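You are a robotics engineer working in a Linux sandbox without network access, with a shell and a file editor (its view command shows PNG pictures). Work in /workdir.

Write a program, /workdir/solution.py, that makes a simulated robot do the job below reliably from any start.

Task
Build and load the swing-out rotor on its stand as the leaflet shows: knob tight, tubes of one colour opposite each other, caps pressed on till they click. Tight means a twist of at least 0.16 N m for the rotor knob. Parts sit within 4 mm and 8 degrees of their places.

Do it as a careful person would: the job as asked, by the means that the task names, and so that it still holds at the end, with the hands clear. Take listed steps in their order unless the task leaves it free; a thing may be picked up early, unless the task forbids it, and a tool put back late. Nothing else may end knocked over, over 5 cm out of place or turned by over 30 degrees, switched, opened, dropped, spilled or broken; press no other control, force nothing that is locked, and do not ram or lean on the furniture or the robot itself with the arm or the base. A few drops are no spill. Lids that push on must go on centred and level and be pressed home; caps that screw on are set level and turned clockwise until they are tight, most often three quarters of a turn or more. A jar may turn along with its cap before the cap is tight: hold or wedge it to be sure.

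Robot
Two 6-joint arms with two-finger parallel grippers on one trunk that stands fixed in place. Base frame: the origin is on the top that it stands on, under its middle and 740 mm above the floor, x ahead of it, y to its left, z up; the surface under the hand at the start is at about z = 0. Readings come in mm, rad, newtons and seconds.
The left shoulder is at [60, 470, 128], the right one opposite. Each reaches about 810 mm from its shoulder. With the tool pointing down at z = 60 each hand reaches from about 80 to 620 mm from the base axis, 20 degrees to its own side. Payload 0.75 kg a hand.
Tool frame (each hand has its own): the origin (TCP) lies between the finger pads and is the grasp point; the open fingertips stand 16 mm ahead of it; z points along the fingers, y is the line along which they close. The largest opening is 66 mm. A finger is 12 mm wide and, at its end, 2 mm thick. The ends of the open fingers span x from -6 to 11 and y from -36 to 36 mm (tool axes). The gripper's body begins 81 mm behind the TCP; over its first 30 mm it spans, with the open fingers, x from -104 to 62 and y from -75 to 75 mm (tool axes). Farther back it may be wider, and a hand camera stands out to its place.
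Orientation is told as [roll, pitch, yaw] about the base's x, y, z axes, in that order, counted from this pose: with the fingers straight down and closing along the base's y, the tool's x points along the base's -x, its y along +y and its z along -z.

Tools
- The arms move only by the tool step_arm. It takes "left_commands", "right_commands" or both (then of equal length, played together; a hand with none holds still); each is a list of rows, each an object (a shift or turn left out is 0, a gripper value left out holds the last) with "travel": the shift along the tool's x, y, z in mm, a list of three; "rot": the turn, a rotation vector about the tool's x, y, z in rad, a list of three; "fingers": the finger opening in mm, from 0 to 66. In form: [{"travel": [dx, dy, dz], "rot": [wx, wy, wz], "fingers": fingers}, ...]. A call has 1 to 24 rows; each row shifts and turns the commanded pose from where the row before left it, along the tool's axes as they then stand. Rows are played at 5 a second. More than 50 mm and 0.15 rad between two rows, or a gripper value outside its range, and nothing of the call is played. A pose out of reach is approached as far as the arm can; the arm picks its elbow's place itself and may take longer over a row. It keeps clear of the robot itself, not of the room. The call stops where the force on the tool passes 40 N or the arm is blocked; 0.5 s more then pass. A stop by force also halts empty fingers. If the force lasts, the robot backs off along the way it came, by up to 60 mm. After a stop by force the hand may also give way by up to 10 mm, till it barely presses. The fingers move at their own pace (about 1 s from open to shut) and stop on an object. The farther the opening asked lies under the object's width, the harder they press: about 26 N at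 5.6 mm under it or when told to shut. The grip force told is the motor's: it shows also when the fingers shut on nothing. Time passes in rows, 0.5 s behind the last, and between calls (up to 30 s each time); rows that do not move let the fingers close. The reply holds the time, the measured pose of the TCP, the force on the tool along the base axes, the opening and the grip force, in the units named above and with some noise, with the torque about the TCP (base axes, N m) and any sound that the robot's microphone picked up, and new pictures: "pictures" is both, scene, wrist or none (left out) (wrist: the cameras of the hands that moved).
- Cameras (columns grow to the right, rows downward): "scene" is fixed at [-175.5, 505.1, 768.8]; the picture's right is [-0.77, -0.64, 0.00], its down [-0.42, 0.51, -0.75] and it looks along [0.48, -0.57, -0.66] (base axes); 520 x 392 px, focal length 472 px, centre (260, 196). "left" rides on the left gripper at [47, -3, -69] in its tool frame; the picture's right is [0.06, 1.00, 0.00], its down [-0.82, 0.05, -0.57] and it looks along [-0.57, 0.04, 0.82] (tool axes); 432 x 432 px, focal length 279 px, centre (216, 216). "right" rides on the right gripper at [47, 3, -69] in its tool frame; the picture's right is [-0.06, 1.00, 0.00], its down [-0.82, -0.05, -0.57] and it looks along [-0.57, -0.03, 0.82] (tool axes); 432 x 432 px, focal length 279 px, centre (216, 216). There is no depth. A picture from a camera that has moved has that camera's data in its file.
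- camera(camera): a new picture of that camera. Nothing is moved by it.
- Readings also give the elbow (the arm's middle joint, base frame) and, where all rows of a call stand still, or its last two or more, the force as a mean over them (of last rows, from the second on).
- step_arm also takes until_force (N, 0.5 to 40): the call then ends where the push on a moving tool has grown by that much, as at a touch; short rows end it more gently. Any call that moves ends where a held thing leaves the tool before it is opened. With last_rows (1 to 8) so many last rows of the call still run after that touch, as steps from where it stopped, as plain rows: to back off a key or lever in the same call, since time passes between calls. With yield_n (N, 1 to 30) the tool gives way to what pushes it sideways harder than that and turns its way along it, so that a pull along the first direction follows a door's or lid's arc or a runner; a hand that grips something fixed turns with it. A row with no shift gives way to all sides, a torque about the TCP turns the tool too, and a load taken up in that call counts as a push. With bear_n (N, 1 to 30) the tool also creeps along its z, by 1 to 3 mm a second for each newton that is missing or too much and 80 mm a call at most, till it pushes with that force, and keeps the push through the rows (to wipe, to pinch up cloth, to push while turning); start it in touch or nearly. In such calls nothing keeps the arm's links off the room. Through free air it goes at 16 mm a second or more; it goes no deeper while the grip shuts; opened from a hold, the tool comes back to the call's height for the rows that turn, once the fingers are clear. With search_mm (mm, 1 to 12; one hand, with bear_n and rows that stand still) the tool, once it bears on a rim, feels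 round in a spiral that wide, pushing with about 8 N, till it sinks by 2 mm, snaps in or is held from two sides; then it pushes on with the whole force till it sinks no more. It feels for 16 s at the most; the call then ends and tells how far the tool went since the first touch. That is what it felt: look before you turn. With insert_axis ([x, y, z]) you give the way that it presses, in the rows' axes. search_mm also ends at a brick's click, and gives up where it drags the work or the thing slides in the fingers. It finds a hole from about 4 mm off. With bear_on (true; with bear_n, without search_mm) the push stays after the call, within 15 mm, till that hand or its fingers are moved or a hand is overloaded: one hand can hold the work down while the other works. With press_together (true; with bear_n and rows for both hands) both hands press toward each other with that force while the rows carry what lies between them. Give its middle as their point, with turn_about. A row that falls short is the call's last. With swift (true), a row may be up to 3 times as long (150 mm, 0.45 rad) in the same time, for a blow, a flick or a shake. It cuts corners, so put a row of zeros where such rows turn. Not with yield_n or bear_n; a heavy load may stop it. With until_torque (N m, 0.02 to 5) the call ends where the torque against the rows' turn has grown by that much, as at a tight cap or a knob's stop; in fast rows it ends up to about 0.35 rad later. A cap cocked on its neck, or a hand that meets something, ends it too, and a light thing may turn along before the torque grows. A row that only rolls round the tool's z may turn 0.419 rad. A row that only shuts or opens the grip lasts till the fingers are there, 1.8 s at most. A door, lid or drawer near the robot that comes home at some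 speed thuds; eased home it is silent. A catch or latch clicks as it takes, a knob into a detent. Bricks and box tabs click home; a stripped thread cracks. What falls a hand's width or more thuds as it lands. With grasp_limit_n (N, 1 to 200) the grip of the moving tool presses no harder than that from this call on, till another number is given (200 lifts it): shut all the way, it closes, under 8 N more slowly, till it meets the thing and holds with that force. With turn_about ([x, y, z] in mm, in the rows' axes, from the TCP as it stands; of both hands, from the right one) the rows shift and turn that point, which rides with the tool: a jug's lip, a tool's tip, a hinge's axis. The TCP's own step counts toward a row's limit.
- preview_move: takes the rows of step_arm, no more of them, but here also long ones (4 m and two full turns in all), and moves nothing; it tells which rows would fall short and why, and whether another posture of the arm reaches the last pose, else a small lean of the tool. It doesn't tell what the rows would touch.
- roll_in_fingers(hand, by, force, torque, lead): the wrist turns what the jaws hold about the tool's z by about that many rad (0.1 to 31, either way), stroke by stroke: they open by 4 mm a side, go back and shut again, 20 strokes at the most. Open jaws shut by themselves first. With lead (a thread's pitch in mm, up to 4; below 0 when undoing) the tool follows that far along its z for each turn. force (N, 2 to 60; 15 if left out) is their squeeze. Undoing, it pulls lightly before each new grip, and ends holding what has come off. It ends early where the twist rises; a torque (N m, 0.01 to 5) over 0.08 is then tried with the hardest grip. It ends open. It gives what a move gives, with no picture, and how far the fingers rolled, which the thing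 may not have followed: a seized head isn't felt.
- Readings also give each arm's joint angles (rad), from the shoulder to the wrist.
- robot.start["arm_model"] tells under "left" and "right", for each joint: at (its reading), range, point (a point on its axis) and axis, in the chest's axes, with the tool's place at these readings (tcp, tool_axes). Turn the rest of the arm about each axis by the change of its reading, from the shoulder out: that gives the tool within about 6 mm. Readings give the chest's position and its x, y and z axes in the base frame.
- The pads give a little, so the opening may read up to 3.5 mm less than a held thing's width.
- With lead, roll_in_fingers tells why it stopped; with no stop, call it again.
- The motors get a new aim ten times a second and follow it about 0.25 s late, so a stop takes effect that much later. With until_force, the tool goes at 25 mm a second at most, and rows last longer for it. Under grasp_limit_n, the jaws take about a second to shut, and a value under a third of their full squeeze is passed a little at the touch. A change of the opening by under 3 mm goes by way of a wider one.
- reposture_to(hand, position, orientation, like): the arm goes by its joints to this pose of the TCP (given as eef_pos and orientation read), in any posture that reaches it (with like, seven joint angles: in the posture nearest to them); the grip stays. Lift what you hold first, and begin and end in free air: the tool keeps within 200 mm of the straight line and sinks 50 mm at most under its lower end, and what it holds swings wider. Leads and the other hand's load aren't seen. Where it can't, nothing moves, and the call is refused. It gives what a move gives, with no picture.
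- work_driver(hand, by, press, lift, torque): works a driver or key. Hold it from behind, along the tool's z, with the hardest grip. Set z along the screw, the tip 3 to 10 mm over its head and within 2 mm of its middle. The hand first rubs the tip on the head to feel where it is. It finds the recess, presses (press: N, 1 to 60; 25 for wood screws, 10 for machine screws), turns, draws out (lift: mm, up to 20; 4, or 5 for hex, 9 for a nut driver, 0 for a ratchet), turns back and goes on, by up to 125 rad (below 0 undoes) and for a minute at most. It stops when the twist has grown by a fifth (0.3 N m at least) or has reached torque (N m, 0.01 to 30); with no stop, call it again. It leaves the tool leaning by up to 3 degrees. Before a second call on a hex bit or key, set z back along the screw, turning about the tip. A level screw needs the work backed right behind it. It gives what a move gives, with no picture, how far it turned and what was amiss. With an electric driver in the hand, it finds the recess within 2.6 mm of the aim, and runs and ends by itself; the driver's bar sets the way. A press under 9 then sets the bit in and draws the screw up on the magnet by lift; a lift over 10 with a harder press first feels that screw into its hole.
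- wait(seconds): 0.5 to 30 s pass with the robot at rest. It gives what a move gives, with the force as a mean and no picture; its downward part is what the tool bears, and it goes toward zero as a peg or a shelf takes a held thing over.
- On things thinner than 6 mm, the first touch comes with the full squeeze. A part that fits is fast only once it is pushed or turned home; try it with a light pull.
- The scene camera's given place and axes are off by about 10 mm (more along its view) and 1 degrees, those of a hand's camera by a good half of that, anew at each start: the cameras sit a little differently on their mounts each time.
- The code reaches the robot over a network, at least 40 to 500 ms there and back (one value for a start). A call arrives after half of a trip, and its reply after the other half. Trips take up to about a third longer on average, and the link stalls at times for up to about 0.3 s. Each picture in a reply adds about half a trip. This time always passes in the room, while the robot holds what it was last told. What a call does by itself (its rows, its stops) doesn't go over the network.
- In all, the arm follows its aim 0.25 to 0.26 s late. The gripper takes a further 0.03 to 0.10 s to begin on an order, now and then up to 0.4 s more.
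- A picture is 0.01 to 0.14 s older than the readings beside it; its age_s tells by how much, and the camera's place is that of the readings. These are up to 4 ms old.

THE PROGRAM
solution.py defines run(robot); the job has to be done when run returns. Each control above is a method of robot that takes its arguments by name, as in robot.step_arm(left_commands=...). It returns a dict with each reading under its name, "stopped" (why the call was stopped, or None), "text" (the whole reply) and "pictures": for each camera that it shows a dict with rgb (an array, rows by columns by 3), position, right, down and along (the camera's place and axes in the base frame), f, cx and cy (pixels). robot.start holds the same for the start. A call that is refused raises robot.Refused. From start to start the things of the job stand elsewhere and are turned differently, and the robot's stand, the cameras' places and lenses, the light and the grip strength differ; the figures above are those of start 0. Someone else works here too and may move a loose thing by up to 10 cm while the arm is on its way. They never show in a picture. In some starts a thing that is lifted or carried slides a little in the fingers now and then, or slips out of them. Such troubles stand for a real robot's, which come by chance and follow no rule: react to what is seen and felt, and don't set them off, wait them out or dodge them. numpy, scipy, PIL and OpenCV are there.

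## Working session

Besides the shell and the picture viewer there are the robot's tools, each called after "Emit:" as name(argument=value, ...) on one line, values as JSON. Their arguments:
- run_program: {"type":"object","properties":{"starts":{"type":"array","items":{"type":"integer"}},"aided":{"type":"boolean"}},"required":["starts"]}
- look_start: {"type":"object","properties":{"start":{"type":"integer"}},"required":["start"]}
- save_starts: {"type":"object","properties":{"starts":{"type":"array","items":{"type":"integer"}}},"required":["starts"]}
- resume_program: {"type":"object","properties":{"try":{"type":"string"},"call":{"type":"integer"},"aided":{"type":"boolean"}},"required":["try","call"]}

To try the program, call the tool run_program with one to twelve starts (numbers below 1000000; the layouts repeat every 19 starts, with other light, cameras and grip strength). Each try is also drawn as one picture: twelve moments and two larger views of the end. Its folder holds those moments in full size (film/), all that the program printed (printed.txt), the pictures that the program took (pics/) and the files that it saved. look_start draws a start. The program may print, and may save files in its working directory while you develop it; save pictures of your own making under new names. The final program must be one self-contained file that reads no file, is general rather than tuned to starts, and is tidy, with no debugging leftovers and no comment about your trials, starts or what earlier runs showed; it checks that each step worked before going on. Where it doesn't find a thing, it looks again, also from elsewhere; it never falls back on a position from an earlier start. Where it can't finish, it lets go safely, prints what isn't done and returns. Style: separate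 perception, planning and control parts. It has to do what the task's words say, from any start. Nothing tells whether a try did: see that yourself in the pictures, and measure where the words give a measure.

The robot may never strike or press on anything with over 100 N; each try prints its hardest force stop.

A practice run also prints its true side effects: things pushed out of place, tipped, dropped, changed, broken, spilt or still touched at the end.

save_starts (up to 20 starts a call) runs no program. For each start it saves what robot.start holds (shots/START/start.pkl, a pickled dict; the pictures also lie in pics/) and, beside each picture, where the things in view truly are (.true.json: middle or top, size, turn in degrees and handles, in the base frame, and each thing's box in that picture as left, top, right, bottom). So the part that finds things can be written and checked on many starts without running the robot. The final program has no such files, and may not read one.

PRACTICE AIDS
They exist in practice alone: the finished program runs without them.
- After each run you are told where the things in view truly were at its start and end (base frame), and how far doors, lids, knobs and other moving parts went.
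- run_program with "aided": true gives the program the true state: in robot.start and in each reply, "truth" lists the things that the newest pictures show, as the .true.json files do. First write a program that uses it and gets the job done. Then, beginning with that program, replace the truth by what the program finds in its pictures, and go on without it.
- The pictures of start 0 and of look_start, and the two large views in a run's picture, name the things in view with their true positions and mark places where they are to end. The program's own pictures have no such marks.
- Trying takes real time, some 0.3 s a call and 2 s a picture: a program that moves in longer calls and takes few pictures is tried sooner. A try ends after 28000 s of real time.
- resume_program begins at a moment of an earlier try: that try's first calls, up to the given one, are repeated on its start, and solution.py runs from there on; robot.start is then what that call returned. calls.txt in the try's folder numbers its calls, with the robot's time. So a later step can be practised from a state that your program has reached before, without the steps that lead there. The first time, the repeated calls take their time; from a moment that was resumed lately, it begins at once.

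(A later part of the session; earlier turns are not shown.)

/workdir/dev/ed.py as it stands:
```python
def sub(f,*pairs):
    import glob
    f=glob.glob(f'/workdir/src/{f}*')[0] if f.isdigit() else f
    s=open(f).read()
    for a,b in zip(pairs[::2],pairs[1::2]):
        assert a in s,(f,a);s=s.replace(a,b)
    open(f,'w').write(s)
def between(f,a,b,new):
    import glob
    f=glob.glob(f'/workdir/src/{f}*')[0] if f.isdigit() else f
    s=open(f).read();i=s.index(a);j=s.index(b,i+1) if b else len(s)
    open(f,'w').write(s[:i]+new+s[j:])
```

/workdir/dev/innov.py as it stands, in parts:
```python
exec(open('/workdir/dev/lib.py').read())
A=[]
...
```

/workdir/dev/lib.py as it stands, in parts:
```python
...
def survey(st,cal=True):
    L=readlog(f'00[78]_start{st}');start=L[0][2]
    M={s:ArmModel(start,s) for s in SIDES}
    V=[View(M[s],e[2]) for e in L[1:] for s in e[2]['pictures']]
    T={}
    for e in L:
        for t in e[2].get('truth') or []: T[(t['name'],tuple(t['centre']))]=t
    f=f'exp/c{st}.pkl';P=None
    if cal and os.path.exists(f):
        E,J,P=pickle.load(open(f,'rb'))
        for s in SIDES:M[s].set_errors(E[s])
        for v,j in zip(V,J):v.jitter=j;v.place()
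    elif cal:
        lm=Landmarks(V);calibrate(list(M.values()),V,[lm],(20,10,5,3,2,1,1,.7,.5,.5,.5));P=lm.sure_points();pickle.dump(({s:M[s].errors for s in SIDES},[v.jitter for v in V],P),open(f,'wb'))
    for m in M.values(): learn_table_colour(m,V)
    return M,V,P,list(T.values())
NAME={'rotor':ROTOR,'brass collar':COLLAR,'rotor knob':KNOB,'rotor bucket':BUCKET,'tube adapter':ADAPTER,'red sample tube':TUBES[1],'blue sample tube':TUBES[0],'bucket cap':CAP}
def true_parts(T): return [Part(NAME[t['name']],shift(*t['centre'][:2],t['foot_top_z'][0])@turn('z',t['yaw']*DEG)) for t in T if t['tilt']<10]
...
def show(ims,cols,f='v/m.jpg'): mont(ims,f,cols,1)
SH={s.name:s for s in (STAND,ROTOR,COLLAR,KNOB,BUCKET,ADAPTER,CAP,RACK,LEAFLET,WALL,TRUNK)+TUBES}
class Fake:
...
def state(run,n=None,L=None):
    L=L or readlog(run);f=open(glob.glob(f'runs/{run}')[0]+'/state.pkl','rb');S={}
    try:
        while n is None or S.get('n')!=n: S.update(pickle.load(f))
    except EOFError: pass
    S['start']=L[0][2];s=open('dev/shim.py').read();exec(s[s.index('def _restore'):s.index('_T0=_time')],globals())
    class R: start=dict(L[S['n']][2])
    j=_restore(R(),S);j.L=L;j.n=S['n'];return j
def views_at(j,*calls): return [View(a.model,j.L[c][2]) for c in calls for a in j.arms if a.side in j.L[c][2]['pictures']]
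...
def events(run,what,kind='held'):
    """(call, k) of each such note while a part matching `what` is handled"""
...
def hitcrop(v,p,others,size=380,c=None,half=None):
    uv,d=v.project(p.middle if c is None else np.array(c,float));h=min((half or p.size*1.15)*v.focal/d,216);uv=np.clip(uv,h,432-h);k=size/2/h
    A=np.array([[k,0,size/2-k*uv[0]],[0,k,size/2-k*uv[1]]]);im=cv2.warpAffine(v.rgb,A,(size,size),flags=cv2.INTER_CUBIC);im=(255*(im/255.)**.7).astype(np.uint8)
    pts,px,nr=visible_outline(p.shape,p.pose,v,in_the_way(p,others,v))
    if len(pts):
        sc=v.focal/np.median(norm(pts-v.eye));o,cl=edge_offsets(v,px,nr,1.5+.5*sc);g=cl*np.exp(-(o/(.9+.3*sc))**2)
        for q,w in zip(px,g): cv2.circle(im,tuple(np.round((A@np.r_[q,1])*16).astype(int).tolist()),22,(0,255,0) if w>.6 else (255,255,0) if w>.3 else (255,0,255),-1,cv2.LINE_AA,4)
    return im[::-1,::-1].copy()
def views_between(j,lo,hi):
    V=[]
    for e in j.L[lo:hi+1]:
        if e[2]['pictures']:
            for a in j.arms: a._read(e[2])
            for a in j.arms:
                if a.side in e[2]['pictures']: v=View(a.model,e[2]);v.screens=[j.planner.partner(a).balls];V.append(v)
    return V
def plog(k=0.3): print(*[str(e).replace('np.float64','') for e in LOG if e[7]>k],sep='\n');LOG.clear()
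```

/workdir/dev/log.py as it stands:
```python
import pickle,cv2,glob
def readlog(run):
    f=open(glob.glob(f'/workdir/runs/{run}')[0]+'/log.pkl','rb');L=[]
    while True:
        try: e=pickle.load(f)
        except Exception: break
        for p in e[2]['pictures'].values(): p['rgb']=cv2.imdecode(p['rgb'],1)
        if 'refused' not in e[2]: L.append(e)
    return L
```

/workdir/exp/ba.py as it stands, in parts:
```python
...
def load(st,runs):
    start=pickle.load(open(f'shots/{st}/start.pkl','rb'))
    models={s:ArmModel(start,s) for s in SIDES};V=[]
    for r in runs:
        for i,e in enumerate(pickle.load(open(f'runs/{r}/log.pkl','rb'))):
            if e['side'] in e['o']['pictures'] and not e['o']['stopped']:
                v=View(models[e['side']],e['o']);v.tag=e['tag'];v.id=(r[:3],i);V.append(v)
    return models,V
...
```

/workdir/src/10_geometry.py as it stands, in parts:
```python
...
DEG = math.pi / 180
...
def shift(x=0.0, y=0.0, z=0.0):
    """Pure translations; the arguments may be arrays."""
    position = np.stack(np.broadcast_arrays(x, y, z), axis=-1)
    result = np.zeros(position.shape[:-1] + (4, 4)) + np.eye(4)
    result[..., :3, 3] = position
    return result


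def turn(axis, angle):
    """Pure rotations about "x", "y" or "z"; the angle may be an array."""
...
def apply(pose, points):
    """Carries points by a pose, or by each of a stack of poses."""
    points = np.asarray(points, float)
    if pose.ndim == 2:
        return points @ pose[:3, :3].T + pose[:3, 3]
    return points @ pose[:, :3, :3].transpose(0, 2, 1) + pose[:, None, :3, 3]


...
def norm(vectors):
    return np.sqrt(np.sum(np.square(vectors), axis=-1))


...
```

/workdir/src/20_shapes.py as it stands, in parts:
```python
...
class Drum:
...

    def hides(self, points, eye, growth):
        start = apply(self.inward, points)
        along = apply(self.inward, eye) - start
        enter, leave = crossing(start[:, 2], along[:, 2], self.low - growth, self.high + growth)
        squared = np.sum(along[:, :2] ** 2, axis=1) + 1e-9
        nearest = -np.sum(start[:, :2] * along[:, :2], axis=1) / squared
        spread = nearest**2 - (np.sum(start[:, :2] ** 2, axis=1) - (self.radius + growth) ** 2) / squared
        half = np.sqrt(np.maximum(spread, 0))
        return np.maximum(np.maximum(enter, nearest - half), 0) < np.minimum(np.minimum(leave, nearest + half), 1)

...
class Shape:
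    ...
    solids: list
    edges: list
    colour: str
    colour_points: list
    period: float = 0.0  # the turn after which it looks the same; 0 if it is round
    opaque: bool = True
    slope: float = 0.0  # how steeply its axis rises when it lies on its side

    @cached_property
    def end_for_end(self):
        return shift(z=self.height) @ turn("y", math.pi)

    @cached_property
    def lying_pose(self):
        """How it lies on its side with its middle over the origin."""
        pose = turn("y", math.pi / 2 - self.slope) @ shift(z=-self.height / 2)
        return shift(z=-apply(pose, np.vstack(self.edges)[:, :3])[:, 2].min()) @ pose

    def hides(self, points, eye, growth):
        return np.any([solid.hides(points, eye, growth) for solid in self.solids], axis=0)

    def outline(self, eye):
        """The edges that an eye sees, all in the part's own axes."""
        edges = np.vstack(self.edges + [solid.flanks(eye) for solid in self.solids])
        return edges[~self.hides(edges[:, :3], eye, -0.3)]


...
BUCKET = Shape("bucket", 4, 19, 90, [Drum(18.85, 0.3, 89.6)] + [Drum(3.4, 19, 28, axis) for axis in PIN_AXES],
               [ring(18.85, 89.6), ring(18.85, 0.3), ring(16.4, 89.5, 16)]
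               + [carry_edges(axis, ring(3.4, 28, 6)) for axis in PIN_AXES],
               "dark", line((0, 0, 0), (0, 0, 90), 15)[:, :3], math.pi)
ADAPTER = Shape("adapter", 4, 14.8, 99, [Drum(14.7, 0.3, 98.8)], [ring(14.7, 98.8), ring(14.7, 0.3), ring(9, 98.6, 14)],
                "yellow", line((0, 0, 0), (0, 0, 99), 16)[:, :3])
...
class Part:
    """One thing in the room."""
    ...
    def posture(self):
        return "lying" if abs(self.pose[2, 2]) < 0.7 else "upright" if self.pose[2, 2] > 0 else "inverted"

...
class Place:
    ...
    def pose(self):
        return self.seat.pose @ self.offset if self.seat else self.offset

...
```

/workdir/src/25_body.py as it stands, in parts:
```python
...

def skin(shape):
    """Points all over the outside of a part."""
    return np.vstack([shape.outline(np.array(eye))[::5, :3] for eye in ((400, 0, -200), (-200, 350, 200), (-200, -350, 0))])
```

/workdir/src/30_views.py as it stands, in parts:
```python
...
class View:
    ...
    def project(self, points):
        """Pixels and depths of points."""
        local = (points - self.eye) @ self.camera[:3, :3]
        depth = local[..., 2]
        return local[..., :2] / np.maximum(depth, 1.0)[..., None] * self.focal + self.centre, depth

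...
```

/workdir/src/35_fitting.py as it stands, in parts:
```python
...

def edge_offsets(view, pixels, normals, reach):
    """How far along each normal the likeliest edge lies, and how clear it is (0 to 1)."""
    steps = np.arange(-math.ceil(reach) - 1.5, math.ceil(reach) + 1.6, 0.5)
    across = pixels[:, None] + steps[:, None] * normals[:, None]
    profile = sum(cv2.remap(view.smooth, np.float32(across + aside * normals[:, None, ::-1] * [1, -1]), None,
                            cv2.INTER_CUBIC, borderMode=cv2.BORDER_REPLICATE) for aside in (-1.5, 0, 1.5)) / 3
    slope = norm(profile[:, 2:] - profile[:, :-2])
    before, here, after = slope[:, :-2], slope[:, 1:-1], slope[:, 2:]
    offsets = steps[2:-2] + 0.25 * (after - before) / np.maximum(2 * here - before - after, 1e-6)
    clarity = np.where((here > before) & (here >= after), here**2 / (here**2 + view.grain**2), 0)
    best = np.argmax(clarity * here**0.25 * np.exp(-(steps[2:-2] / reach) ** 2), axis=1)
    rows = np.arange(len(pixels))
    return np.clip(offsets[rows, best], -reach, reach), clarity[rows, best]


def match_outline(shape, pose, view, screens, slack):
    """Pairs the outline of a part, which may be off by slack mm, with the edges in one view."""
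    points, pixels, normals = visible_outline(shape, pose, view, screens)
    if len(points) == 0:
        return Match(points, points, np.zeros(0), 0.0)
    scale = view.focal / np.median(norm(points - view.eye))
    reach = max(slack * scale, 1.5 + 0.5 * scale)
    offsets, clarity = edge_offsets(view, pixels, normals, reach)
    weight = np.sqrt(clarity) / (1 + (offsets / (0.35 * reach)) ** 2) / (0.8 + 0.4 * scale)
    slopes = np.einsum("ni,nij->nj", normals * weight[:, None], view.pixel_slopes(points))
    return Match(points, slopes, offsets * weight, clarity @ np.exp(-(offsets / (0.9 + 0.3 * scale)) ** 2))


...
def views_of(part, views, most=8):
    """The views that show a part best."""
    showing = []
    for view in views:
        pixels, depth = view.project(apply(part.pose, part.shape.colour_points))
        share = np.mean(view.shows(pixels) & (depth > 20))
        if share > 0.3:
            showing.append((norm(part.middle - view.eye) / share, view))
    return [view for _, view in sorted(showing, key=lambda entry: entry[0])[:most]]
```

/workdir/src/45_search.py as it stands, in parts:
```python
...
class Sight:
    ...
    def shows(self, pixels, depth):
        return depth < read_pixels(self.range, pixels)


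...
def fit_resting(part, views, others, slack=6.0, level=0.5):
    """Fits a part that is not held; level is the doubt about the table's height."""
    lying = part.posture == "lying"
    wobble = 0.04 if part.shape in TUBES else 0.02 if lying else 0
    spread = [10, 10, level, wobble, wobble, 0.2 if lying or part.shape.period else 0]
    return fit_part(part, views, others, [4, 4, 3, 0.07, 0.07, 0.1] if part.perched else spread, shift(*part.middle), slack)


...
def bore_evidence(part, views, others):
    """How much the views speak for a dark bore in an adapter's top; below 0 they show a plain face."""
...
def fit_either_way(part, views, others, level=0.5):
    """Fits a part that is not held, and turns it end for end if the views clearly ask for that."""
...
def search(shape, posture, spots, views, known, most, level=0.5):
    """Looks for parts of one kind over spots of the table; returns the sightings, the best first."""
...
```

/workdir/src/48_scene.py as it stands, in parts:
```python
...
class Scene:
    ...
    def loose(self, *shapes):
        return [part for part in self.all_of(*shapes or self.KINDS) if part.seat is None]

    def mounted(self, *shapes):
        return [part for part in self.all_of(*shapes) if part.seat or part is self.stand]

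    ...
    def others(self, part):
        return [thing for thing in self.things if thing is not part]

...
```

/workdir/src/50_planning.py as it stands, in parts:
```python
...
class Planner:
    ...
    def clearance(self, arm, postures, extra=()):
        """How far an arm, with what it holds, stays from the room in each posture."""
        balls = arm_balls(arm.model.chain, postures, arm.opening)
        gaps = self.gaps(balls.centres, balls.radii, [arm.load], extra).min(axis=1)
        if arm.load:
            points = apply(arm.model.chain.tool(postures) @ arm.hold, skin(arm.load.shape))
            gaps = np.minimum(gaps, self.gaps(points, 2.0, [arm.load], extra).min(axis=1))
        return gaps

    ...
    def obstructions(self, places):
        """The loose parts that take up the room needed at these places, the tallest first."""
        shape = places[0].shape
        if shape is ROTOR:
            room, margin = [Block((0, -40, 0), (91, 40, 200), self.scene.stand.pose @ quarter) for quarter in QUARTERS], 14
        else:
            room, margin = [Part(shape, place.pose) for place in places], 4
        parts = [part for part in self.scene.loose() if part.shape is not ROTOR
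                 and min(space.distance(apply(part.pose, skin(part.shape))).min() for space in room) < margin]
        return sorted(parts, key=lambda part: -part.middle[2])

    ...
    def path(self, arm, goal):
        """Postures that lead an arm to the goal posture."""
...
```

```bash
cd /workdir; export OMP_NUM_THREADS=1; cat > /tmp/t.py <<'E'
exec(open('/workdir/dev/lib.py').read())
j=state('019_start65',222)
for n in range(90,330):
    for t in j.L[n][2].get('truth') or []:
        if t['name']=='rotor bucket' and t['tilt']>50 and j.L[n][2]['pictures']: print(n,round(j.L[n][2]['clock']),t['centre'],t['yaw'],end=' | ')
V=views_between(j,95,222)
p=Part(BUCKET,np.eye(4))
S=search(BUCKET,'lying',j.scene.spots,V,j.scene.things,2);plog()
p=S[0].part;W=views_of(p,V,12)
for v in W:
    f=fit_either_way(p,[v],j.scene.things);print(V.index(v),Part(BUCKET,f.pose).middle,f.pose[:3,2],round(f.support,2),f.evidence)
show([hitcrop(v,p,j.scene.things,300) for v in W[:8]],4)
E
python /tmp/t.py
```

```text
99 250 [324.0, -219.0, 19.0] -26.0 | 101 254 [324.0, -219.0, 19.0] -26.0 | 103 259 [324.0, -219.0, 19.0] -26.0 | 105 262 [324.0, -219.0, 19.0] -26.0 | 107 267 [324.0, -219.0, 19.0] -26.0 | 109 271 [324.0, -219.0, 19.0] -26.0 | 111 277 [324.0, -219.0, 19.0] -26.0 | 113 282 [324.0, -219.0, 19.0] -26.0 | 115 286 [324.0, -219.0, 19.0] -26.0 | 117 290 [324.0, -219.0, 19.0] -26.0 | 119 294 [324.0, -219.0, 19.0] -26.0 | 121 298 [324.0, -219.0, 19.0] -26.0 | 123 302 [324.0, -219.0, 19.0] -26.0 | 125 308 [324.0, -219.0, 19.0] -26.0 | 127 313 [324.0, -219.0, 19.0] -26.0 | 130 318 [324.0, -219.0, 19.0] -26.0 | 132 323 [324.0, -219.0, 19.0] -26.0 | 134 327 [324.0, -219.0, 19.0] -26.0 | 136 331 [324.0, -219.0, 19.0] -26.0 | 138 338 [324.0, -219.0, 19.0] -26.0 | 140 342 [324.0, -219.0, 19.0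] -26.0 | 142 347 [324.0, -219.0, 19.0] -26.0 | 144 351 [324.0, -219.0, 19.0] -26.0 | 146 354 [324.0, -219.0, 19.0] -26.0 | 148 360 [324.0, -219.0, 19.0] -26.0 | 150 364 [324.0, -219.0, 19.0] -26.0 | 152 369 [324.0, -219.0, 19.0] -26.0 | 154 373 [324.0, -219.0, 19.0] -26.0 | 156 377 [324.0, -219.0, 19.0] -26.0 | 158 381 [324.0, -219.0, 19.0] -26.0 | 160 384 [324.0, -219.0, 19.0] -26.0 | 162 389 [324.0, -219.0, 19.0] -26.0 | 164 393 [324.0, -219.0, 19.0] -26.0 | 166 399 [324.0, -219.0, 19.0] -26.0 | 169 408 [324.0, -219.0, 19.0] -26.0 | 172 448 [324.0, -219.0, 19.0] -26.0 | 175 456 [324.0, -219.0, 19.0] -26.0 | 177 461 [324.0, -219.0, 19.0] -26.0 | 179 498 [324.0, -219.0, 19.0] -26.0 | 181 503 [324.0, -219.0, 19.0] -26.0 | 183 510 [324.0, -219.0, 19.0] -26.0 | 185 544 [324.0, -219.0, 19.0] -26.0 | 187 549 [324.0, -219.0, 19.0] -26.0 | 189 553 [324.0, -219.0, 19.0] -26.0 | 191 589 [324.0, -219.0, 19.0] -26.0 | 194 599 [324.0, -219.0, 19.0] -26.0 | 196 604 [324.0, -219.0, 19.0] -26.0 | 198 639 [324.0, -219.0, 19.0] -26.0 | 200 644 [324.0, -219.0, 19.0] -26.0 | 202 649 [324.0, -219.0, 19.0] -26.0 | 205 688 [324.0, -219.0, 19.0] -26.0 | 207 693 [324.0, -219.0, 19.0] -26.0 | 210 703 [324.0, -219.0, 19.0] -26.0 | 212 737 [324.0, -219.0, 19.0] -26.0 | 214 743 [324.0, -219.0, 19.0] -26.0 | 216 748 [324.0, -219.0, 19.0] -26.0 | 218 780 [324.0, -219.0, 19.0] -26.0 | 220 783 [324.0, -219.0, 19.0] -26.0 | 222 789 [324.0, -219.0, 19.0] -26.0 | 225 825 [324.0, -219.0, 19.0] -26.0 | 226 827 [324.0, -219.0, 19.0] -26.0 | 244 868 [336.0, -224.0, 19.0] -29.0 | 246 873 [336.0, -224.0, 19.0] -29.0 | 248 878 [336.0, -224.0, 19.0] -29.0 | 250 881 [336.0, -224.0, 19.0] -29.0 | 252 885 [336.0, -224.0, 19.0] -29.0 | 254 889 [336.0, -224.0, 19.0] -29.0 | 256 896 [336.0, -224.0, 19.0] -29.0 | 258 900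 [336.0, -224.0, 19.0] -29.0 | 260 904 [336.0, -224.0, 19.0] -29.0 | 262 908 [336.0, -224.0, 19.0] -29.0 | 264 912 [336.0, -224.0, 19.0] -29.0 | 266 916 [336.0, -224.0, 19.0] -29.0 | 268 921 [336.0, -224.0, 19.0] -29.0 | 270 927 [336.0, -224.0, 19.0] -29.0 | 272 932 [336.0, -224.0, 19.0] -29.0 | 275 938 [336.0, -224.0, 19.0] -29.0 | 277 942 [336.0, -224.0, 19.0] -29.0 | 279 946 [336.0, -224.0, 19.0] -29.0 | 281 950 [336.0, -224.0, 19.0] -29.0 | 283 957 [336.0, -224.0, 19.0] -29.0 | 285 961 [336.0, -224.0, 19.0] -29.0 | 287 966 [336.0, -224.0, 19.0] -29.0 | 289 970 [336.0, -224.0, 19.0] -29.0 | 291 973 [336.0, -224.0, 19.0] -29.0 | 293 979 [336.0, -224.0, 19.0] -29.0 | 295 983 [336.0, -224.0, 19.0] -29.0 | 297 987 [336.0, -224.0, 19.0] -29.0 | 299 992 [336.0, -224.0, 19.0] -29.0 | 301 996 [336.0, -224.0, 19.0] -29.0 | 303 999 [336.0, -224.0, 19.0] -29.0 | 305 1002 [336.0, -224.0, 19.0] -29.0 | 307 1008 [336.0, -224.0, 19.0] -29.0 | 309 1012 [336.0, -224.0, 19.0] -29.0 | 311 1018 [336.0, -224.0, 19.0] -29.0 | 314 1026 [336.0, -224.0, 19.0] -29.0 | 318 1066 [336.0, -224.0, 19.0] -29.0 | 319 1067 [336.0, -224.0, 19.0] -29.0 | 326 1084 [336.0, -224.0, 19.0] -29.0 | 327 1085 [336.0, -224.0, 19.0] -29.0 | ('bucket', 'lying', 329, -219, 19, (0.16), (0.35), (0.48), 90)
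36 [ 327.21 -217.3    18.98] [-0.48 -0.87 -0.01] 0.53 79
37 [ 328.54 -218.37   18.92] [-0.51 -0.86 -0.  ] 0.55 95
35 [ 326.42 -217.04   18.74] [0.44 0.9  0.  ] 0.75 85
56 [ 328.12 -217.92   19.03] [ 0.46  0.89 -0.03] 0.72 71
26 [ 329.13 -218.58   18.95] [-0.52 -0.85 -0.  ] 0.56 38
25 [ 329.65 -219.07   18.96] [-0.54 -0.84 -0.01] 0.61 81
21 [ 329.54 -219.06   18.88] [-0.51 -0.86  0.  ] 0.58 69
13 [ 326.88 -216.09   18.77] [ 0.45  0.9  -0.01] 0.74 85
27 [ 328.95 -218.43   18.9 ] [-0.5  -0.87  0.01] 0.57 93
20 [ 329.17 -219.52   18.91] [-0.51 -0.86 -0.  ] 0.61 78
28 [ 327.21 -216.83   18.94] [ 0.45  0.89 -0.01] 0.65 103
31 [ 327.19 -217.66   18.87] [-0.45 -0.89 -0.  ] 0.66 81
```

View /workdir/v/m.jpg

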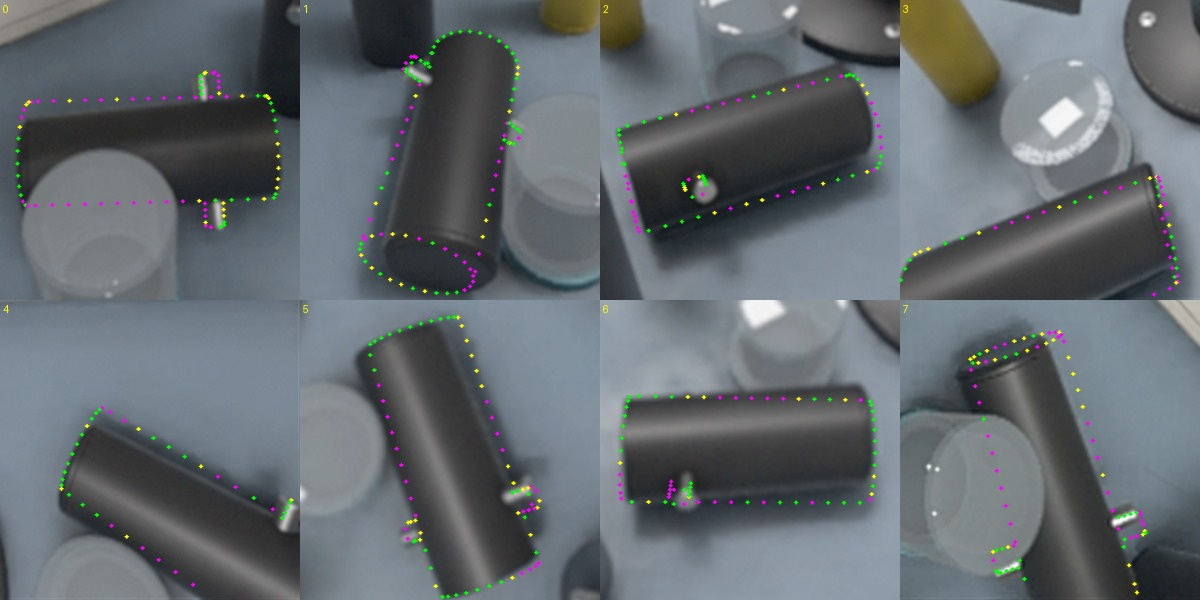

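```bash
cd /workdir; export OMP_NUM_THREADS=1; python dev/sum2.py '019*' | grep -o -E '^019_start[0-9]+|[0-9]+ (NB )?(ok|MISS) [a-z]+\[[^]]*\]t[0-9.]+' | awk '{k=$NF; if(!(k in s)){s[k]=1; printf "%s; ", $0}}' | cut -c1-3000; echo; cat dev/sum2.py
```

```text
505 ok buc[230,-121,19]t90; 616 ok buc[430,-133,19]t90; 535 ok ada[400,-398,14]t90; 788 ok ada[401,-171,14]t90; 1492 ok ada[366,-305,50]t180; 1590 ok ada[178,-219,14]t90; 848 ok ada[461,-185,50]t25; 938 ok ada[456,-185,51]t19; 1026 ok ada[457,-185,51]t20; 1268 MISS red[230,61,9]t88; 323 ok col[452,-49,15]t90; 665 ok col[88,169,6]t180; 781 ok red[319,127,16]t96; 781 MISS blu[292,47,17]t96; 781 ok red[319,82,16]t95; 781 ok blu[283,7,16]t95; 873 ok col[290,-65,6]t180; 873 ok blu[286,12,16]t95; 1086 ok col[398,-140,120]t180; 1086 ok ada[211,-206,14]t90; 1086 ok buc[308,-291,19]t90; 1324 ok col[397,-140,120]t180; 1324 ok buc[66,-143,19]t90; 1441 ok ada[391,-264,14]t90; 1695 ok ada[336,-352,15]t90; 1851 ok red[320,127,16]t96; 1851 ok blu[292,47,16]t96; 1851 ok red[178,-112,9]t88; 1851 ok blu[287,12,16]t95; 2038 ok red[359,169,9]t88; 2038 MISS blu[295,49,16]t95; 2038 ok blu[293,11,16]t95; 79 ok buc[199,-181,19]t90; 328 ok col[132,-61,6]t180; 608 ok col[297,-140,120]t180; 916 ok blu[193,-42,9]t88; 1052 ok red[283,-175,102]t89; 170 ok buc[294,-14,19]t90; 173 ok buc[300,-173,19]t90; 79 MISS rot[431,236,19]t0; 79 MISS col[334,-6,6]t0; 79 MISS buc[142,-167,45]t0; 79 MISS ada[224,-232,50]t0; 79 MISS red[208,242,65]t2; 79 MISS buc[217,42,45]t0; 79 MISS ada[395,-244,50]t0; 79 MISS blu[250,169,65]t2; 79 MISS buc[271,-99,45]t0; 79 MISS ada[350,-164,50]t0; 79 MISS red[229,206,65]t2; 79 MISS buc[232,-169,45]t0; 79 MISS ada[318,-321,50]t0; 79 MISS blu[271,133,65]t2; 79 MISS kno[407,25,14]t0; 79 MISS cap[291,-463,28]t0; 79 MISS cap[215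,-306,28]t0; 211 MISS buc[154,-52,45]t0; 211 MISS ada[415,-372,50]t0; 211 MISS kno[612,-431,19]t90; 345 MISS rot[347,-90,95]t0; 345 MISS col[113,132,6]t0; 345 MISS buc[263,23,19]t90; 469 MISS col[347,-89,120]t0; 469 MISS kno[465,-439,14]t0; 669 MISS col[347,-90,120]t0; 669 MISS buc[348,-19,65]t0; 669 MISS buc[117,-100,19]t90; 669 MISS kno[347,-90,140]t0; 834 MISS buc[419,-93,65]t0; 834 MISS buc[350,-19,65]t0; 834 MISS buc[275,-87,65]t0; 834 MISS buc[257,-165,45]t0; 963 MISS buc[178,-173,19]t90; 1145 MISS buc[419,-86,65]t0; 1145 MISS buc[345,-18,65]t0; 1145 MISS ada[345,-17,74]t0; 1145 MISS buc[275,-93,65]t0; 1145 MISS ada[419,-86,74]t0; 1145 MISS buc[348,-163,65]t0; 1145 MISS ada[303,-314,14]t90; 1145 MISS cap[207,-309,28]t0; 1247 MISS ada[355,-324,14]t90; 1518 MISS ada[275,-93,74]t0; 1518 MISS buc[275,-94,65]t0; 1518 MISS ada[420,-86,74]t0; 1518 MISS buc[349,-163,65]t0; 222 MISS buc[324,-219,19]t90; 315 ok buc[336,-224,19]t90; 455 ok buc[522,-454,19]t90; 569 ok col[374,38,6]t180; 79 ok ada[175,-354,14]t90; 332 ok buc[451,53,19]t90; 422 ok buc[393,165,19]t90; 581 ok buc[314,-269,19]t90; 

import sys,glob,re
for d in sorted(glob.glob(f'/workdir/runs/{sys.argv[1]}')):
    out=[];n='';seen=set()
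    for l in open(d+'/printed.txt'):
        l=l.rstrip();m=re.match(r'\[(\d+) \d+s\] (.*)',l)
        if m:
            n,t=m.groups()
            if t.startswith('TAKE'):
                z=float(t.split()[-1][:-1]);ln=int(re.search(r'lean (\d+)',t).group(1));out.append(t.split()[1][:2]+('/' if ln>20 else '')+('*' if z<19.5 or abs(z-22)<.01 else ''))
            elif t.startswith('NB drop'): out.append('DROP')
            elif t.startswith('NB') and t not in seen: seen.add(t);out.append(f'[{n} {t[3:]}]')
            elif t.startswith('missing'): out.append('m')
            elif re.match(r' ?(BLOCKED|no way)',t): out.append(t.strip()[0])
        elif '!!' in l:
            if re.search('force|blocked|reach',l): out.append('<'+re.sub(r'stopped in row \d+ |step_arm |[\[\]\'"]','',l.strip()[3:])[:50]+'>')
        elif l.strip() and not('slipped' in l and out[-1]=='DROP'): out.append(f'{{{n} {l[:150].replace("Trouble: ","").replace("the ","")[:70 if "CRASH" not in l else 200]}}}')
    print(d.split('start')[-1],' '.join(out),'\n')
```

```bash
cd /workdir; export OMP_NUM_THREADS=1; cat > dev/convbench.py <<'E'
exec(open('/workdir/dev/lib.py').read())
cases=[(57,505),(57,616),(58,535),(60,323),(60,1086),(60,1851),(61,79),(61,916),(62,170),(65,315),(66,332),(66,581)]
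f='exp/conv.pkl'
if not os.path.exists(f):
    C=[]
    for st,n in cases+[(65,222)]:
        j=state(f'019_start{st}',n);V=views_between(j,max(n-125,1) if n==222 else n-76,n)
        if n==222: j.scene.things.append(Part(BUCKET,shift(327,-217)@turn('z',63.5*DEG)@BUCKET.lying_pose));p=j.scene.things[-1];p.pose=fit_either_way(p,views_of(p,V),j.scene.others(p)).pose
        P=[p for p in j.scene.loose() if p.posture=='lying' and not p.perched][:2]+[p for p in j.scene.loose() if p.posture=='upright'][n%5::5][:2]
        for p in P: C.append((st,p.shape.name,p.pose,views_of(p,V),[(o.shape.name,o.pose) for o in j.scene.others(p) if o.shape.name in SH]))
    pickle.dump(C,open(f,'wb'))
C=pickle.load(open(f,'rb'))
src=open('src/35_fitting.py').read()
VAR={'base':[],
 'strong':[('here**0.25','here**(0.25+0.75*(reach>5))')],
 'strong+soft':[('here**0.25','here**(0.25+0.75*(reach>5))'),('(0.35 * reach)','((0.35+0.35*(slack>2)) * reach)')],
 'soft':[('(0.35 * reach)','((0.35+0.35*(slack>2)) * reach)')],
 'half+soft':[('here**0.25','here**0.6'),('(0.35 * reach)','((0.35+0.35*(slack>2)) * reach)')]}
for name,reps in VAR.items():
    s=src
    for a,b in reps: assert a in s;s=s.replace(a,b)
    exec(s);rng=np.random.default_rng(0);R={}
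    for st,sh,pose,V,O in C:
        O=[Part(SH[n],p) for n,p in O];p=Part(SH[sh],pose)
        for k in range(5):
            g=shift(*rng.uniform(-4,4,2))@shift(*p.middle)@turn('z',rng.uniform(-6,6)*DEG)@shift(*-p.middle)@pose
            q=Part(p.shape,fit_resting(Part(p.shape,g),V,O).pose);R.setdefault((sh[:3],p.posture[0]),[]).append(max(norm(q.top-p.top),norm(q.foot-p.foot))<1.2)
    print(name,round(np.mean(sum(R.values(),[])),2),{a+b:f'{sum(v)}/{len(v)}' for (a,b),v in R.items()})
E
time python dev/convbench.py
```

```text
base 0.63 {'bucl': '15/40', 'adau': '47/50', 'bucu': '14/20', 'bluu': '18/20', 'adal': '9/20', 'redu': '8/10', 'coll': '3/5', 'blul': '0/15', 'capu': '11/15', 'redl': '2/5', 'rotu': '3/5'}
strong 0.7 {'bucl': '17/40', 'adau': '49/50', 'bucu': '15/20', 'bluu': '20/20', 'adal': '10/20', 'redu': '10/10', 'coll': '3/5', 'blul': '1/15', 'capu': '13/15', 'redl': '2/5', 'rotu': '3/5'}
strong+soft 0.83 {'bucl': '28/40', 'adau': '50/50', 'bucu': '20/20', 'bluu': '20/20', 'adal': '16/20', 'redu': '10/10', 'coll': '4/5', 'blul': '1/15', 'capu': '15/15', 'redl': '2/5', 'rotu': '4/5'}
soft 0.81 {'bucl': '25/40', 'adau': '50/50', 'bucu': '20/20', 'bluu': '20/20', 'adal': '16/20', 'redu': '10/10', 'coll': '4/5', 'blul': '1/15', 'capu': '15/15', 'redl': '2/5', 'rotu': '4/5'}
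half+soft 0.86 {'bucl': '32/40', 'adau': '50/50', 'bucu': '20/20', 'bluu': '20/20', 'adal': '18/20', 'redu': '10/10', 'coll': '5/5', 'blul': '1/15', 'capu': '15/15', 'redl': '2/5', 'rotu': '4/5'}
real	2m15.968s
user	2m5.767s
sys	0m9.725s
```

```bash
cd /workdir; export OMP_NUM_THREADS=1; python - <<'E'
exec(open('/workdir/dev/ed.py').read())
between('dev/convbench.py',"VAR={","for name,reps","""H=('here**0.25','here**0.6');S=('(0.35 * reach)','((0.35+0.35*(slack>2)) * reach)');S2=('(0.35 * reach)','((0.35+0.09*slack) * reach)')
I=('(1, 1, 0.7, 0.5, 0.3, 0.15, 0, 0)','(1, 1, 1, 0.8, 0.6, 0.45, 0.3, 0.15, 0, 0)');K=('np.sqrt(clarity) /','clarity /')
VAR={'HS2':[H,S2],'HS2K':[H,S2,K],'HS2I':[H,S2,I],'HS2KI':[H,S2,K,I]}
VAR=dict(list(VAR.items())[int(sys.argv[1])::2]);C=[c for c in C if not(c[0]==60 and 'tube' in c[1])]
""")
E
(python dev/convbench.py 0 & python dev/convbench.py 1; wait); cat dev/bench.py dev/heldbench.py
```

```text
HS2 0.93 {'bucl': '34/40', 'adau': '50/50', 'bucu': '20/20', 'bluu': '15/15', 'adal': '18/20', 'redu': '10/10', 'coll': '5/5', 'capu': '15/15', 'blul': '0/5', 'rotu': '5/5'}
HS2I 0.96 {'bucl': '39/40', 'adau': '50/50', 'bucu': '20/20', 'bluu': '15/15', 'adal': '18/20', 'redu': '10/10', 'coll': '5/5', 'capu': '15/15', 'blul': '0/5', 'rotu': '5/5'}
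HS2K 0.93 {'bucl': '34/40', 'adau': '50/50', 'bucu': '20/20', 'bluu': '15/15', 'adal': '18/20', 'redu': '10/10', 'coll': '5/5', 'capu': '15/15', 'blul': '0/5', 'rotu': '5/5'}
HS2KI 0.96 {'bucl': '39/40', 'adau': '50/50', 'bucu': '20/20', 'bluu': '15/15', 'adal': '19/20', 'redu': '10/10', 'coll': '5/5', 'capu': '15/15', 'blul': '0/5', 'rotu': '5/5'}
exec(open('/workdir/dev/lib.py').read())
import re,resource
def note(*a): pass
def first_views(run,count=None):
    L=readlog(run)
    class R: start=L[0][2]
    j=Job(R());V=[];last={}
    end=int(re.search(r'\[(\d+) \d+s\] (STOCK|missing)',open(f'runs/{run}/printed.txt').read()+'[70 1s] STOCK').group(1))
    for e in L[1:end+1]:
        for a in j.arms: a._read(e[2])
        for a in j.arms:
            if a.side in e[2]['pictures']: v=View(a.model,e[2]);v.screens=[j.planner.partner(a).balls];V.append(v)
    return j,V
def one(run):
    j,V=first_views(run);t=time.time();j.scene.learn(V)
    pickle.dump(([(p.shape.name,p.pose) for p in j.scene.things],LOG,[a.model.errors for a in j.arms],[v.jitter for v in V]),open(f'/tmp/b_{run}.pkl','wb'))
    good={};bad=[]
    for e in LOG:
        if any(p.shape.name==e[0] and norm(p.middle-e[2:5])<6 for p in j.scene.things): good.setdefault(e[0][:3],[]).append(e[5:8])
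        elif e[7]>.45: bad.append(e)
    print(run,f'{time.time()-t:.0f}s',[s.name for s in j.scene.missing()],' '.join(k+'/'.join(str(int(100*x)) for x in np.min(v,0)) for k,v in good.items()),{k:round(min(f[1] for f in FLIPS if f[0]==k)) for k in ('cap','bucket','adapter')},str(bad).replace('np.float64','')[:300],flush=True)
if __name__=='__main__':
    from multiprocessing import Pool
    runs=[os.path.basename(d) for p in sys.argv[1:] for d in sorted(glob.glob('runs/'+p))]
    Pool(2,maxtasksperchild=1).map(one,runs,1)
exec(open('/workdir/dev/lib.py').read())
def one(run):
    L=readlog(run);out=[]
    for n,k in events(run,sys.argv[1]):
        j=state(run,n-1,L);a=[a for a in j.arms if a.load][0];p=a.load;V=views_at(j,n-1,n);f=j.scene.fit_held(p,a.tool,V);h=HANDLING[p.shape].pinches[0]
        d=difference(inverse(a.tool)@f.pose@shift(z=h),a.hold@shift(z=h))*U6
        out.append(f"{'|' if k==0 else ''}{f.support*100:.0f}"+(f"[{n} {d.round().astype(int)}]" if norm(d[:3])>3 or norm(d[3:])>3.5 else ''))
    print(run,' '.join(out),flush=True)
from multiprocessing import Pool
Pool(2,maxtasksperchild=1).map(one,[os.path.basename(d) for p in sys.argv[2:] for d in sorted(glob.glob('runs/'+p))],1)
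```

```bash
cd /workdir; export OMP_NUM_THREADS=1; python dev/heldbench.py '.' '018_start4[02]' > /tmp/held_before.txt; python - <<'E'
exec(open('/workdir/dev/ed.py').read())
sub('35','here**0.25','here**0.6','(0.35 * reach)','((0.35 + 0.09 * slack) * reach)','(1, 1, 0.7, 0.5, 0.3, 0.15, 0, 0)','(1, 1, 1, 0.8, 0.6, 0.45, 0.3, 0.15, 0, 0)')
E
python dev/heldbench.py '.' '018_start4[02]' > /tmp/held_after.txt; sort /tmp/held_before.txt /tmp/held_after.txt -s -k1,1 | tr -s ' '
cat > /tmp/t.py <<'E'
exec(open('/workdir/dev/lib.py').read())
C=pickle.load(open('exp/conv.pkl','rb'));rng=np.random.default_rng(0);I=[]
for st,sh,pose,V,O in C:
  O=[Part(SH[n],p) for n,p in O];p=Part(SH[sh],pose)
  if st==61 and 'tube' in sh and p.posture=='lying':
    for k in range(5):
        g=shift(*rng.uniform(-4,4,2))@shift(*p.middle)@turn('z',rng.uniform(-6,6)*DEG)@shift(*-p.middle)@pose if k else pose
        f=fit_resting(Part(p.shape,g),V,O);q=Part(p.shape,f.pose);print(q.top-p.top,q.foot-p.foot,f.support)
    I=[hitcrop(v,x,O,330) for x in (p,q) for v in V[:3]]
show(I,3)
E
python /tmp/t.py
```

```text
018_start40 |77 |76 |75 |68 |76 75 |67 67 |64 65 |72[273 [ 0 2 0 0 0 -4]] 70 |86 79[306 [3 0 6 0 2 0]] |75 69[334 [ 0 0 0 0 0 -4]] |73[351 [ 0 -1 1 0 0 -5]] 72 |80 73 |73 61 |74 58 |87 72 |67 60 |72 66 |70 74 |80 71 |72 75 |64 72 |79[723 [ 0 0 15 0 1 0]] 73 |79[749 [ 1 1 5 -1 -1 0]] 77
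018_start40 |76 |75 |74 |68 |74 74 |66 65 |66 65 |73 69[280 [ 0 0 -1 3 0 -11]] |85 76[306 [3 0 6 0 2 0]] |75 67[334 [ 0 0 0 0 0 -4]] |74[351 [ 0 -1 1 0 0 -5]] 71 |79 73 |72 60 |74 57 |87 70 |69 60 |69 62 |67 74 |78 73 |70 71 |65 69 |73[723 [ 1 -1 15 0 1 0]] 71 |75[749 [ 1 1 5 -1 -1 0]] 74
018_start42 |68 |73 |80 |79 70 |77 68 |60 60 |71 68 |80 77 |70 65 |74 67 |72 53 |76 52 |73 54 |85 71 |73 76 |69 64 |72 75 |77 64 |70 76 |71 74 |69 72 |68 77
018_start42 |66[131 [ 0 0 -1 0 0 10]] |72 |79 |78 69 |77 68 |59 58 |70 67 |79 77 |69 67 |74 66 |72 53 |76 52 |73 54 |86 70 |66 70[503 [0 0 0 0 5 0]] |69 64 |73 73 |76 65 |69 74 |70 72 |66 68 |72 73
[-0.05 -0.04  0.07] [ 2.03  1.11 -0.73] 0.6861889544555142
[-0.2  -0.09  0.18] [ 4.63  2.54 -0.54] 0.6723551122399025
[ 0.03  0.06 -0.1 ] [-2.11 -1.21  0.01] 0.6509999769476104
[-0.14 -0.04  0.08] [3.72 2.13 0.1 ] 0.6871931995686201
[-0.12 -0.09  0.24] [ 6.12  3.28 -0.43] 0.6741088363383342
```

View /workdir/v/m.jpg

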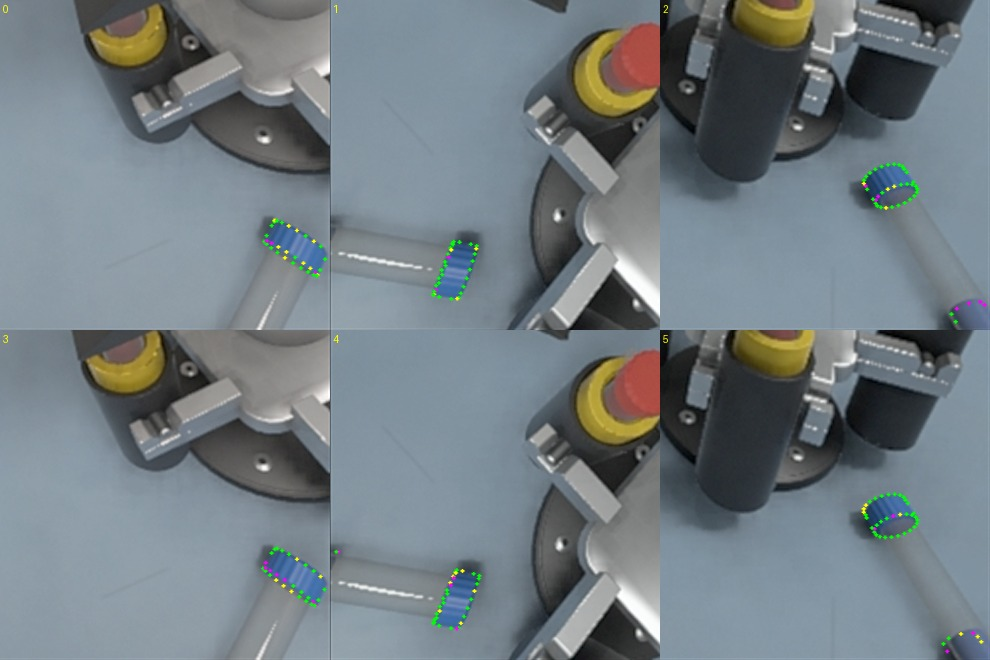

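```bash
cd /workdir; export OMP_NUM_THREADS=1; cat > /tmp/e.py <<'E'
exec(open('/workdir/dev/ed.py').read())
sub('35','def edge_offsets(view, pixels, normals, reach):','def edge_offsets(view, pixels, normals, reach, boldness=0.0):',
'here**0.6','here ** (0.25 + 0.35 * boldness)','((0.35 + 0.09 * slack) * reach)','((0.35 + 0.55 * boldness) * reach)',
'''    offsets, clarity = edge_offsets(view, pixels, normals, reach)
''','''    boldness = np.clip((slack - 4) / 2, 0, 1)  # a rough guess goes by the strong edges rather than the near ones
    offsets, clarity = edge_offsets(view, pixels, normals, reach, boldness)
''',
'(1, 1, 1, 0.8, 0.6, 0.45, 0.3, 0.15, 0, 0)','(1,) * (2 if slack < 5.5 else 4) + (0.7, 0.5, 0.3, 0.15, 0, 0)',
'''        pixels, depth = view.project(apply(part.pose, part.shape.colour_points))
        share = np.mean(view.shows(pixels) & (depth > 20))
        if share > 0.3:
            showing.append((norm(part.middle - view.eye) / share, view))''','''        pixels, depth = view.project(apply(part.pose, part.shape.skin))
        share = np.mean(view.shows(pixels) & (depth > 20))
        if share > 0.3:
            showing.append((norm(part.middle - view.eye) / share**1.5, view))''')
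between('25','def skin(shape):',None,'')
sub('20','''    def hides(self, points, eye, growth):
        return np.any(''','''    @cached_property
    def skin(self):
        """Points all over its outside."""
        eyes = np.array([(400, 0, -200), (-200, 350, 200), (-200, -350, 0)])
        return np.vstack([self.outline(eye)[::5, :3] for eye in eyes])

    def hides(self, points, eye, growth):
        return np.any(''')
sub('50','skin(arm.load.shape)','arm.load.shape.skin','skin(part.shape)','part.shape.skin')
between('dev/convbench.py',"H=(","for name,reps","VAR={'now':[]};C=[c for c in C if not(c[0]==60 and 'tube' in c[1])]\n")
E
python /tmp/e.py; rm exp/conv.pkl; python dev/convbench.py; python dev/bench.py '018*'
```

```text
now 0.95 {'bucl': '38/40', 'adau': '50/50', 'bucu': '20/20', 'bluu': '15/15', 'adal': '18/20', 'redu': '10/10', 'coll': '5/5', 'capu': '15/15', 'blul': '0/5', 'rotu': '5/5'}
018_start40 45s [] sta40/64/81 ada57/74/80 buc37/69/79 rot32/75/85 blu41/69/73 red41/67/72 col54/76/93 kno60/80/88 cap44/73/80 {'cap': 113, 'bucket': 56, 'adapter': -21} [('adapter', 'upright', 160, -342, 44, (0.11), (0.31), (0.46), 180), ('knob', 'upright', -69, -39, 14, (0.1), (0.35), (0.58), 0)]
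018_start38 47s [] sta45/63/82 ada57/73/78 buc45/72/75 rot32/73/80 blu34/63/72 red34/61/68 col67/83/88 kno55/74/80 cap46/63/73 {'cap': 75, 'bucket': 41, 'adapter': -20} []
018_start45 49s [] sta32/55/73 ada45/79/85 buc39/67/74 rot35/65/77 blu41/66/70 red38/63/67 col76/80/85 kno68/78/84 cap31/47/73 {'cap': 60, 'bucket': 47, 'adapter': 26} [('knob', 'upright', 255, -180, 14, (0.13), (0.16), (0.5), 0)]
018_start42 54s [] sta42/56/81 ada54/63/75 buc27/56/68 rot38/84/85 blu35/62/67 red41/66/70 col68/77/84 kno55/73/79 cap39/56/72 {'cap': 80, 'bucket': -49, 'adapter': 37} []
018_start46 45s [] sta40/62/82 ada51/73/79 buc38/72/76 rot34/76/85 blu33/65/70 red44/68/73 col54/84/90 kno52/69/79 cap32/48/73 {'cap': 77, 'bucket': 60, 'adapter': -9} []
018_start47 61s [] sta34/59/79 ada55/71/74 buc41/70/73 rot32/79/84 blu28/53/65 red37/69/73 col63/79/90 kno64/78/84 cap40/59/79 {'cap': 100, 'bucket': -47, 'adapter': -34} [('adapter', 'upright', 179, -433, 50, (0.17), (0.4), (0.46), 180), ('collar', 'upright', 217, -346, 6, (0.24), (0.41), (0.47), 0), ('collar', 'upright', 139, -368, 6, (0.16), (0.45), (0.49), 0), ('adapter', 'lying', 157, -359, 15, (0.22), (0.46), (0.51), 90)]
018_start50 47s [] sta35/66/80 ada55/74/78 buc40/70/77 rot36/72/82 blu39/64/69 red39/60/70 col57/65/87 kno61/80/87 cap42/65/74 {'cap': 47, 'bucket': 56, 'adapter': -5} []
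018_start54 47s [] sta38/63/79 ada55/77/80 buc40/68/72 rot24/63/81 blu36/59/72 red36/60/75 col56/63/92 kno57/82/89 cap37/53/76 {'cap': 82, 'bucket': 67, 'adapter': -29} [('knob', 'upright', 251, -248, 14, (0.13), (0.25), (0.46), 0)]
018_start55 48s [] sta40/68/79 ada45/74/79 buc39/66/69 rot24/60/76 blu33/59/67 red33/63/67 col65/80/89 kno63/76/82 cap35/56/74 {'cap': 99, 'bucket': 59, 'adapter': 26} []
018_start56 49s [] sta39/59/76 ada59/74/77 buc41/66/69 rot25/78/82 blu32/68/72 red36/63/67 col54/64/87 kno56/69/77 cap36/55/72 {'cap': 100, 'bucket': 46, 'adapter': -16} []
```

```bash
cd /workdir; export OMP_NUM_THREADS=1; python /tmp/t.py
```

```text
[0.21 0.06 0.22] [ 1.84  0.94 -0.86] 0.6846915318963785
[ 0.14 -0.08  0.32] [ 4.42  2.22 -1.14] 0.6550863782185621
[0.4  0.2  0.36] [-1.38 -0.96 -1.38] 0.6607293492056434
[ 0.14 -0.04  0.31] [ 4.04  2.05 -1.17] 0.6554678205476596
[ 0.09 -0.12  0.33] [ 6.39  3.25 -0.82] 0.650274227754894
```

View /workdir/v/m.jpg

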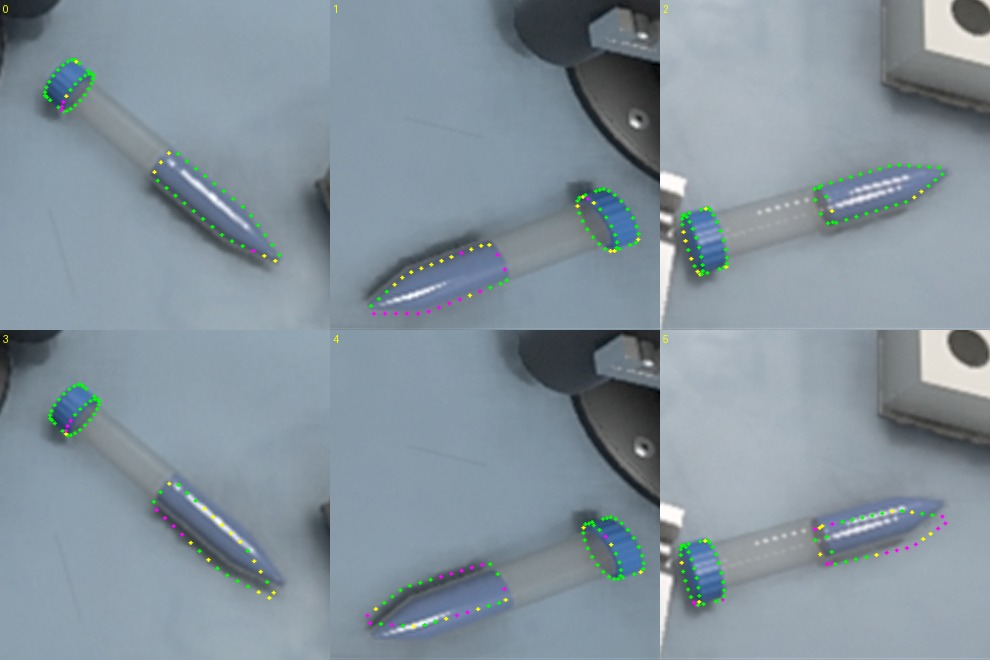

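```bash
cd /workdir; export OMP_NUM_THREADS=1; cat > /tmp/t.py <<'E'
exec(open('/workdir/dev/lib.py').read())
def note(*a): pass
def one(run):
    L=readlog(run);out=[]
    for n,k in events(run,'adapter','SETTLE'):
        try: j=state(run,n,L)
        except Exception: continue
        V=views_at(j,n-1,n);A=j.scene.mounted(ADAPTER)
        if A and V:
            p=min(A,key=lambda p:min(norm(p.top-v.eye) for v in V));out.append(f'{n}:'+'/'.join(f'{bore_evidence(p,[v],j.scene.things):.0f}' for v in V))
    print(run,*out,flush=True)
from multiprocessing import Pool
Pool(2,maxtasksperchild=1).map(one,[os.path.basename(d) for d in sorted(glob.glob('runs/018*')+glob.glob('runs/019_start58')+glob.glob('runs/019_start64'))],1)
E
python /tmp/t.py
```

```text
018_start40 391:5/5 418:5/5 445:5/0 477:0/5
018_start38 459:5/5 484:5/5 508:5/5 535:0/5
018_start42 408:5/5 434:5/5 459:5/5 484:0/0
018_start45
018_start46 364:5/5 389:5/5 414:5/5 438:5/5
018_start50 398:5/5 422:5/5 447:5/5 472:5/5
018_start47 465:5/5 490:5/5 514:5/5 538:5/5
018_start55 333:5/5 357:5/5 382:5/5 407:0/5
018_start54
018_start56 365:5/5 390:5/5 415:0/0 508:5 532:0/5
019_start58 443:5/5 535:5 535:5 535:5 602:5/5 697:5 788:5 1590:5 1638:5/5
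019_start64 1026:5/5 1053:5/5 1145:5 1145:5 1436:5/5
```

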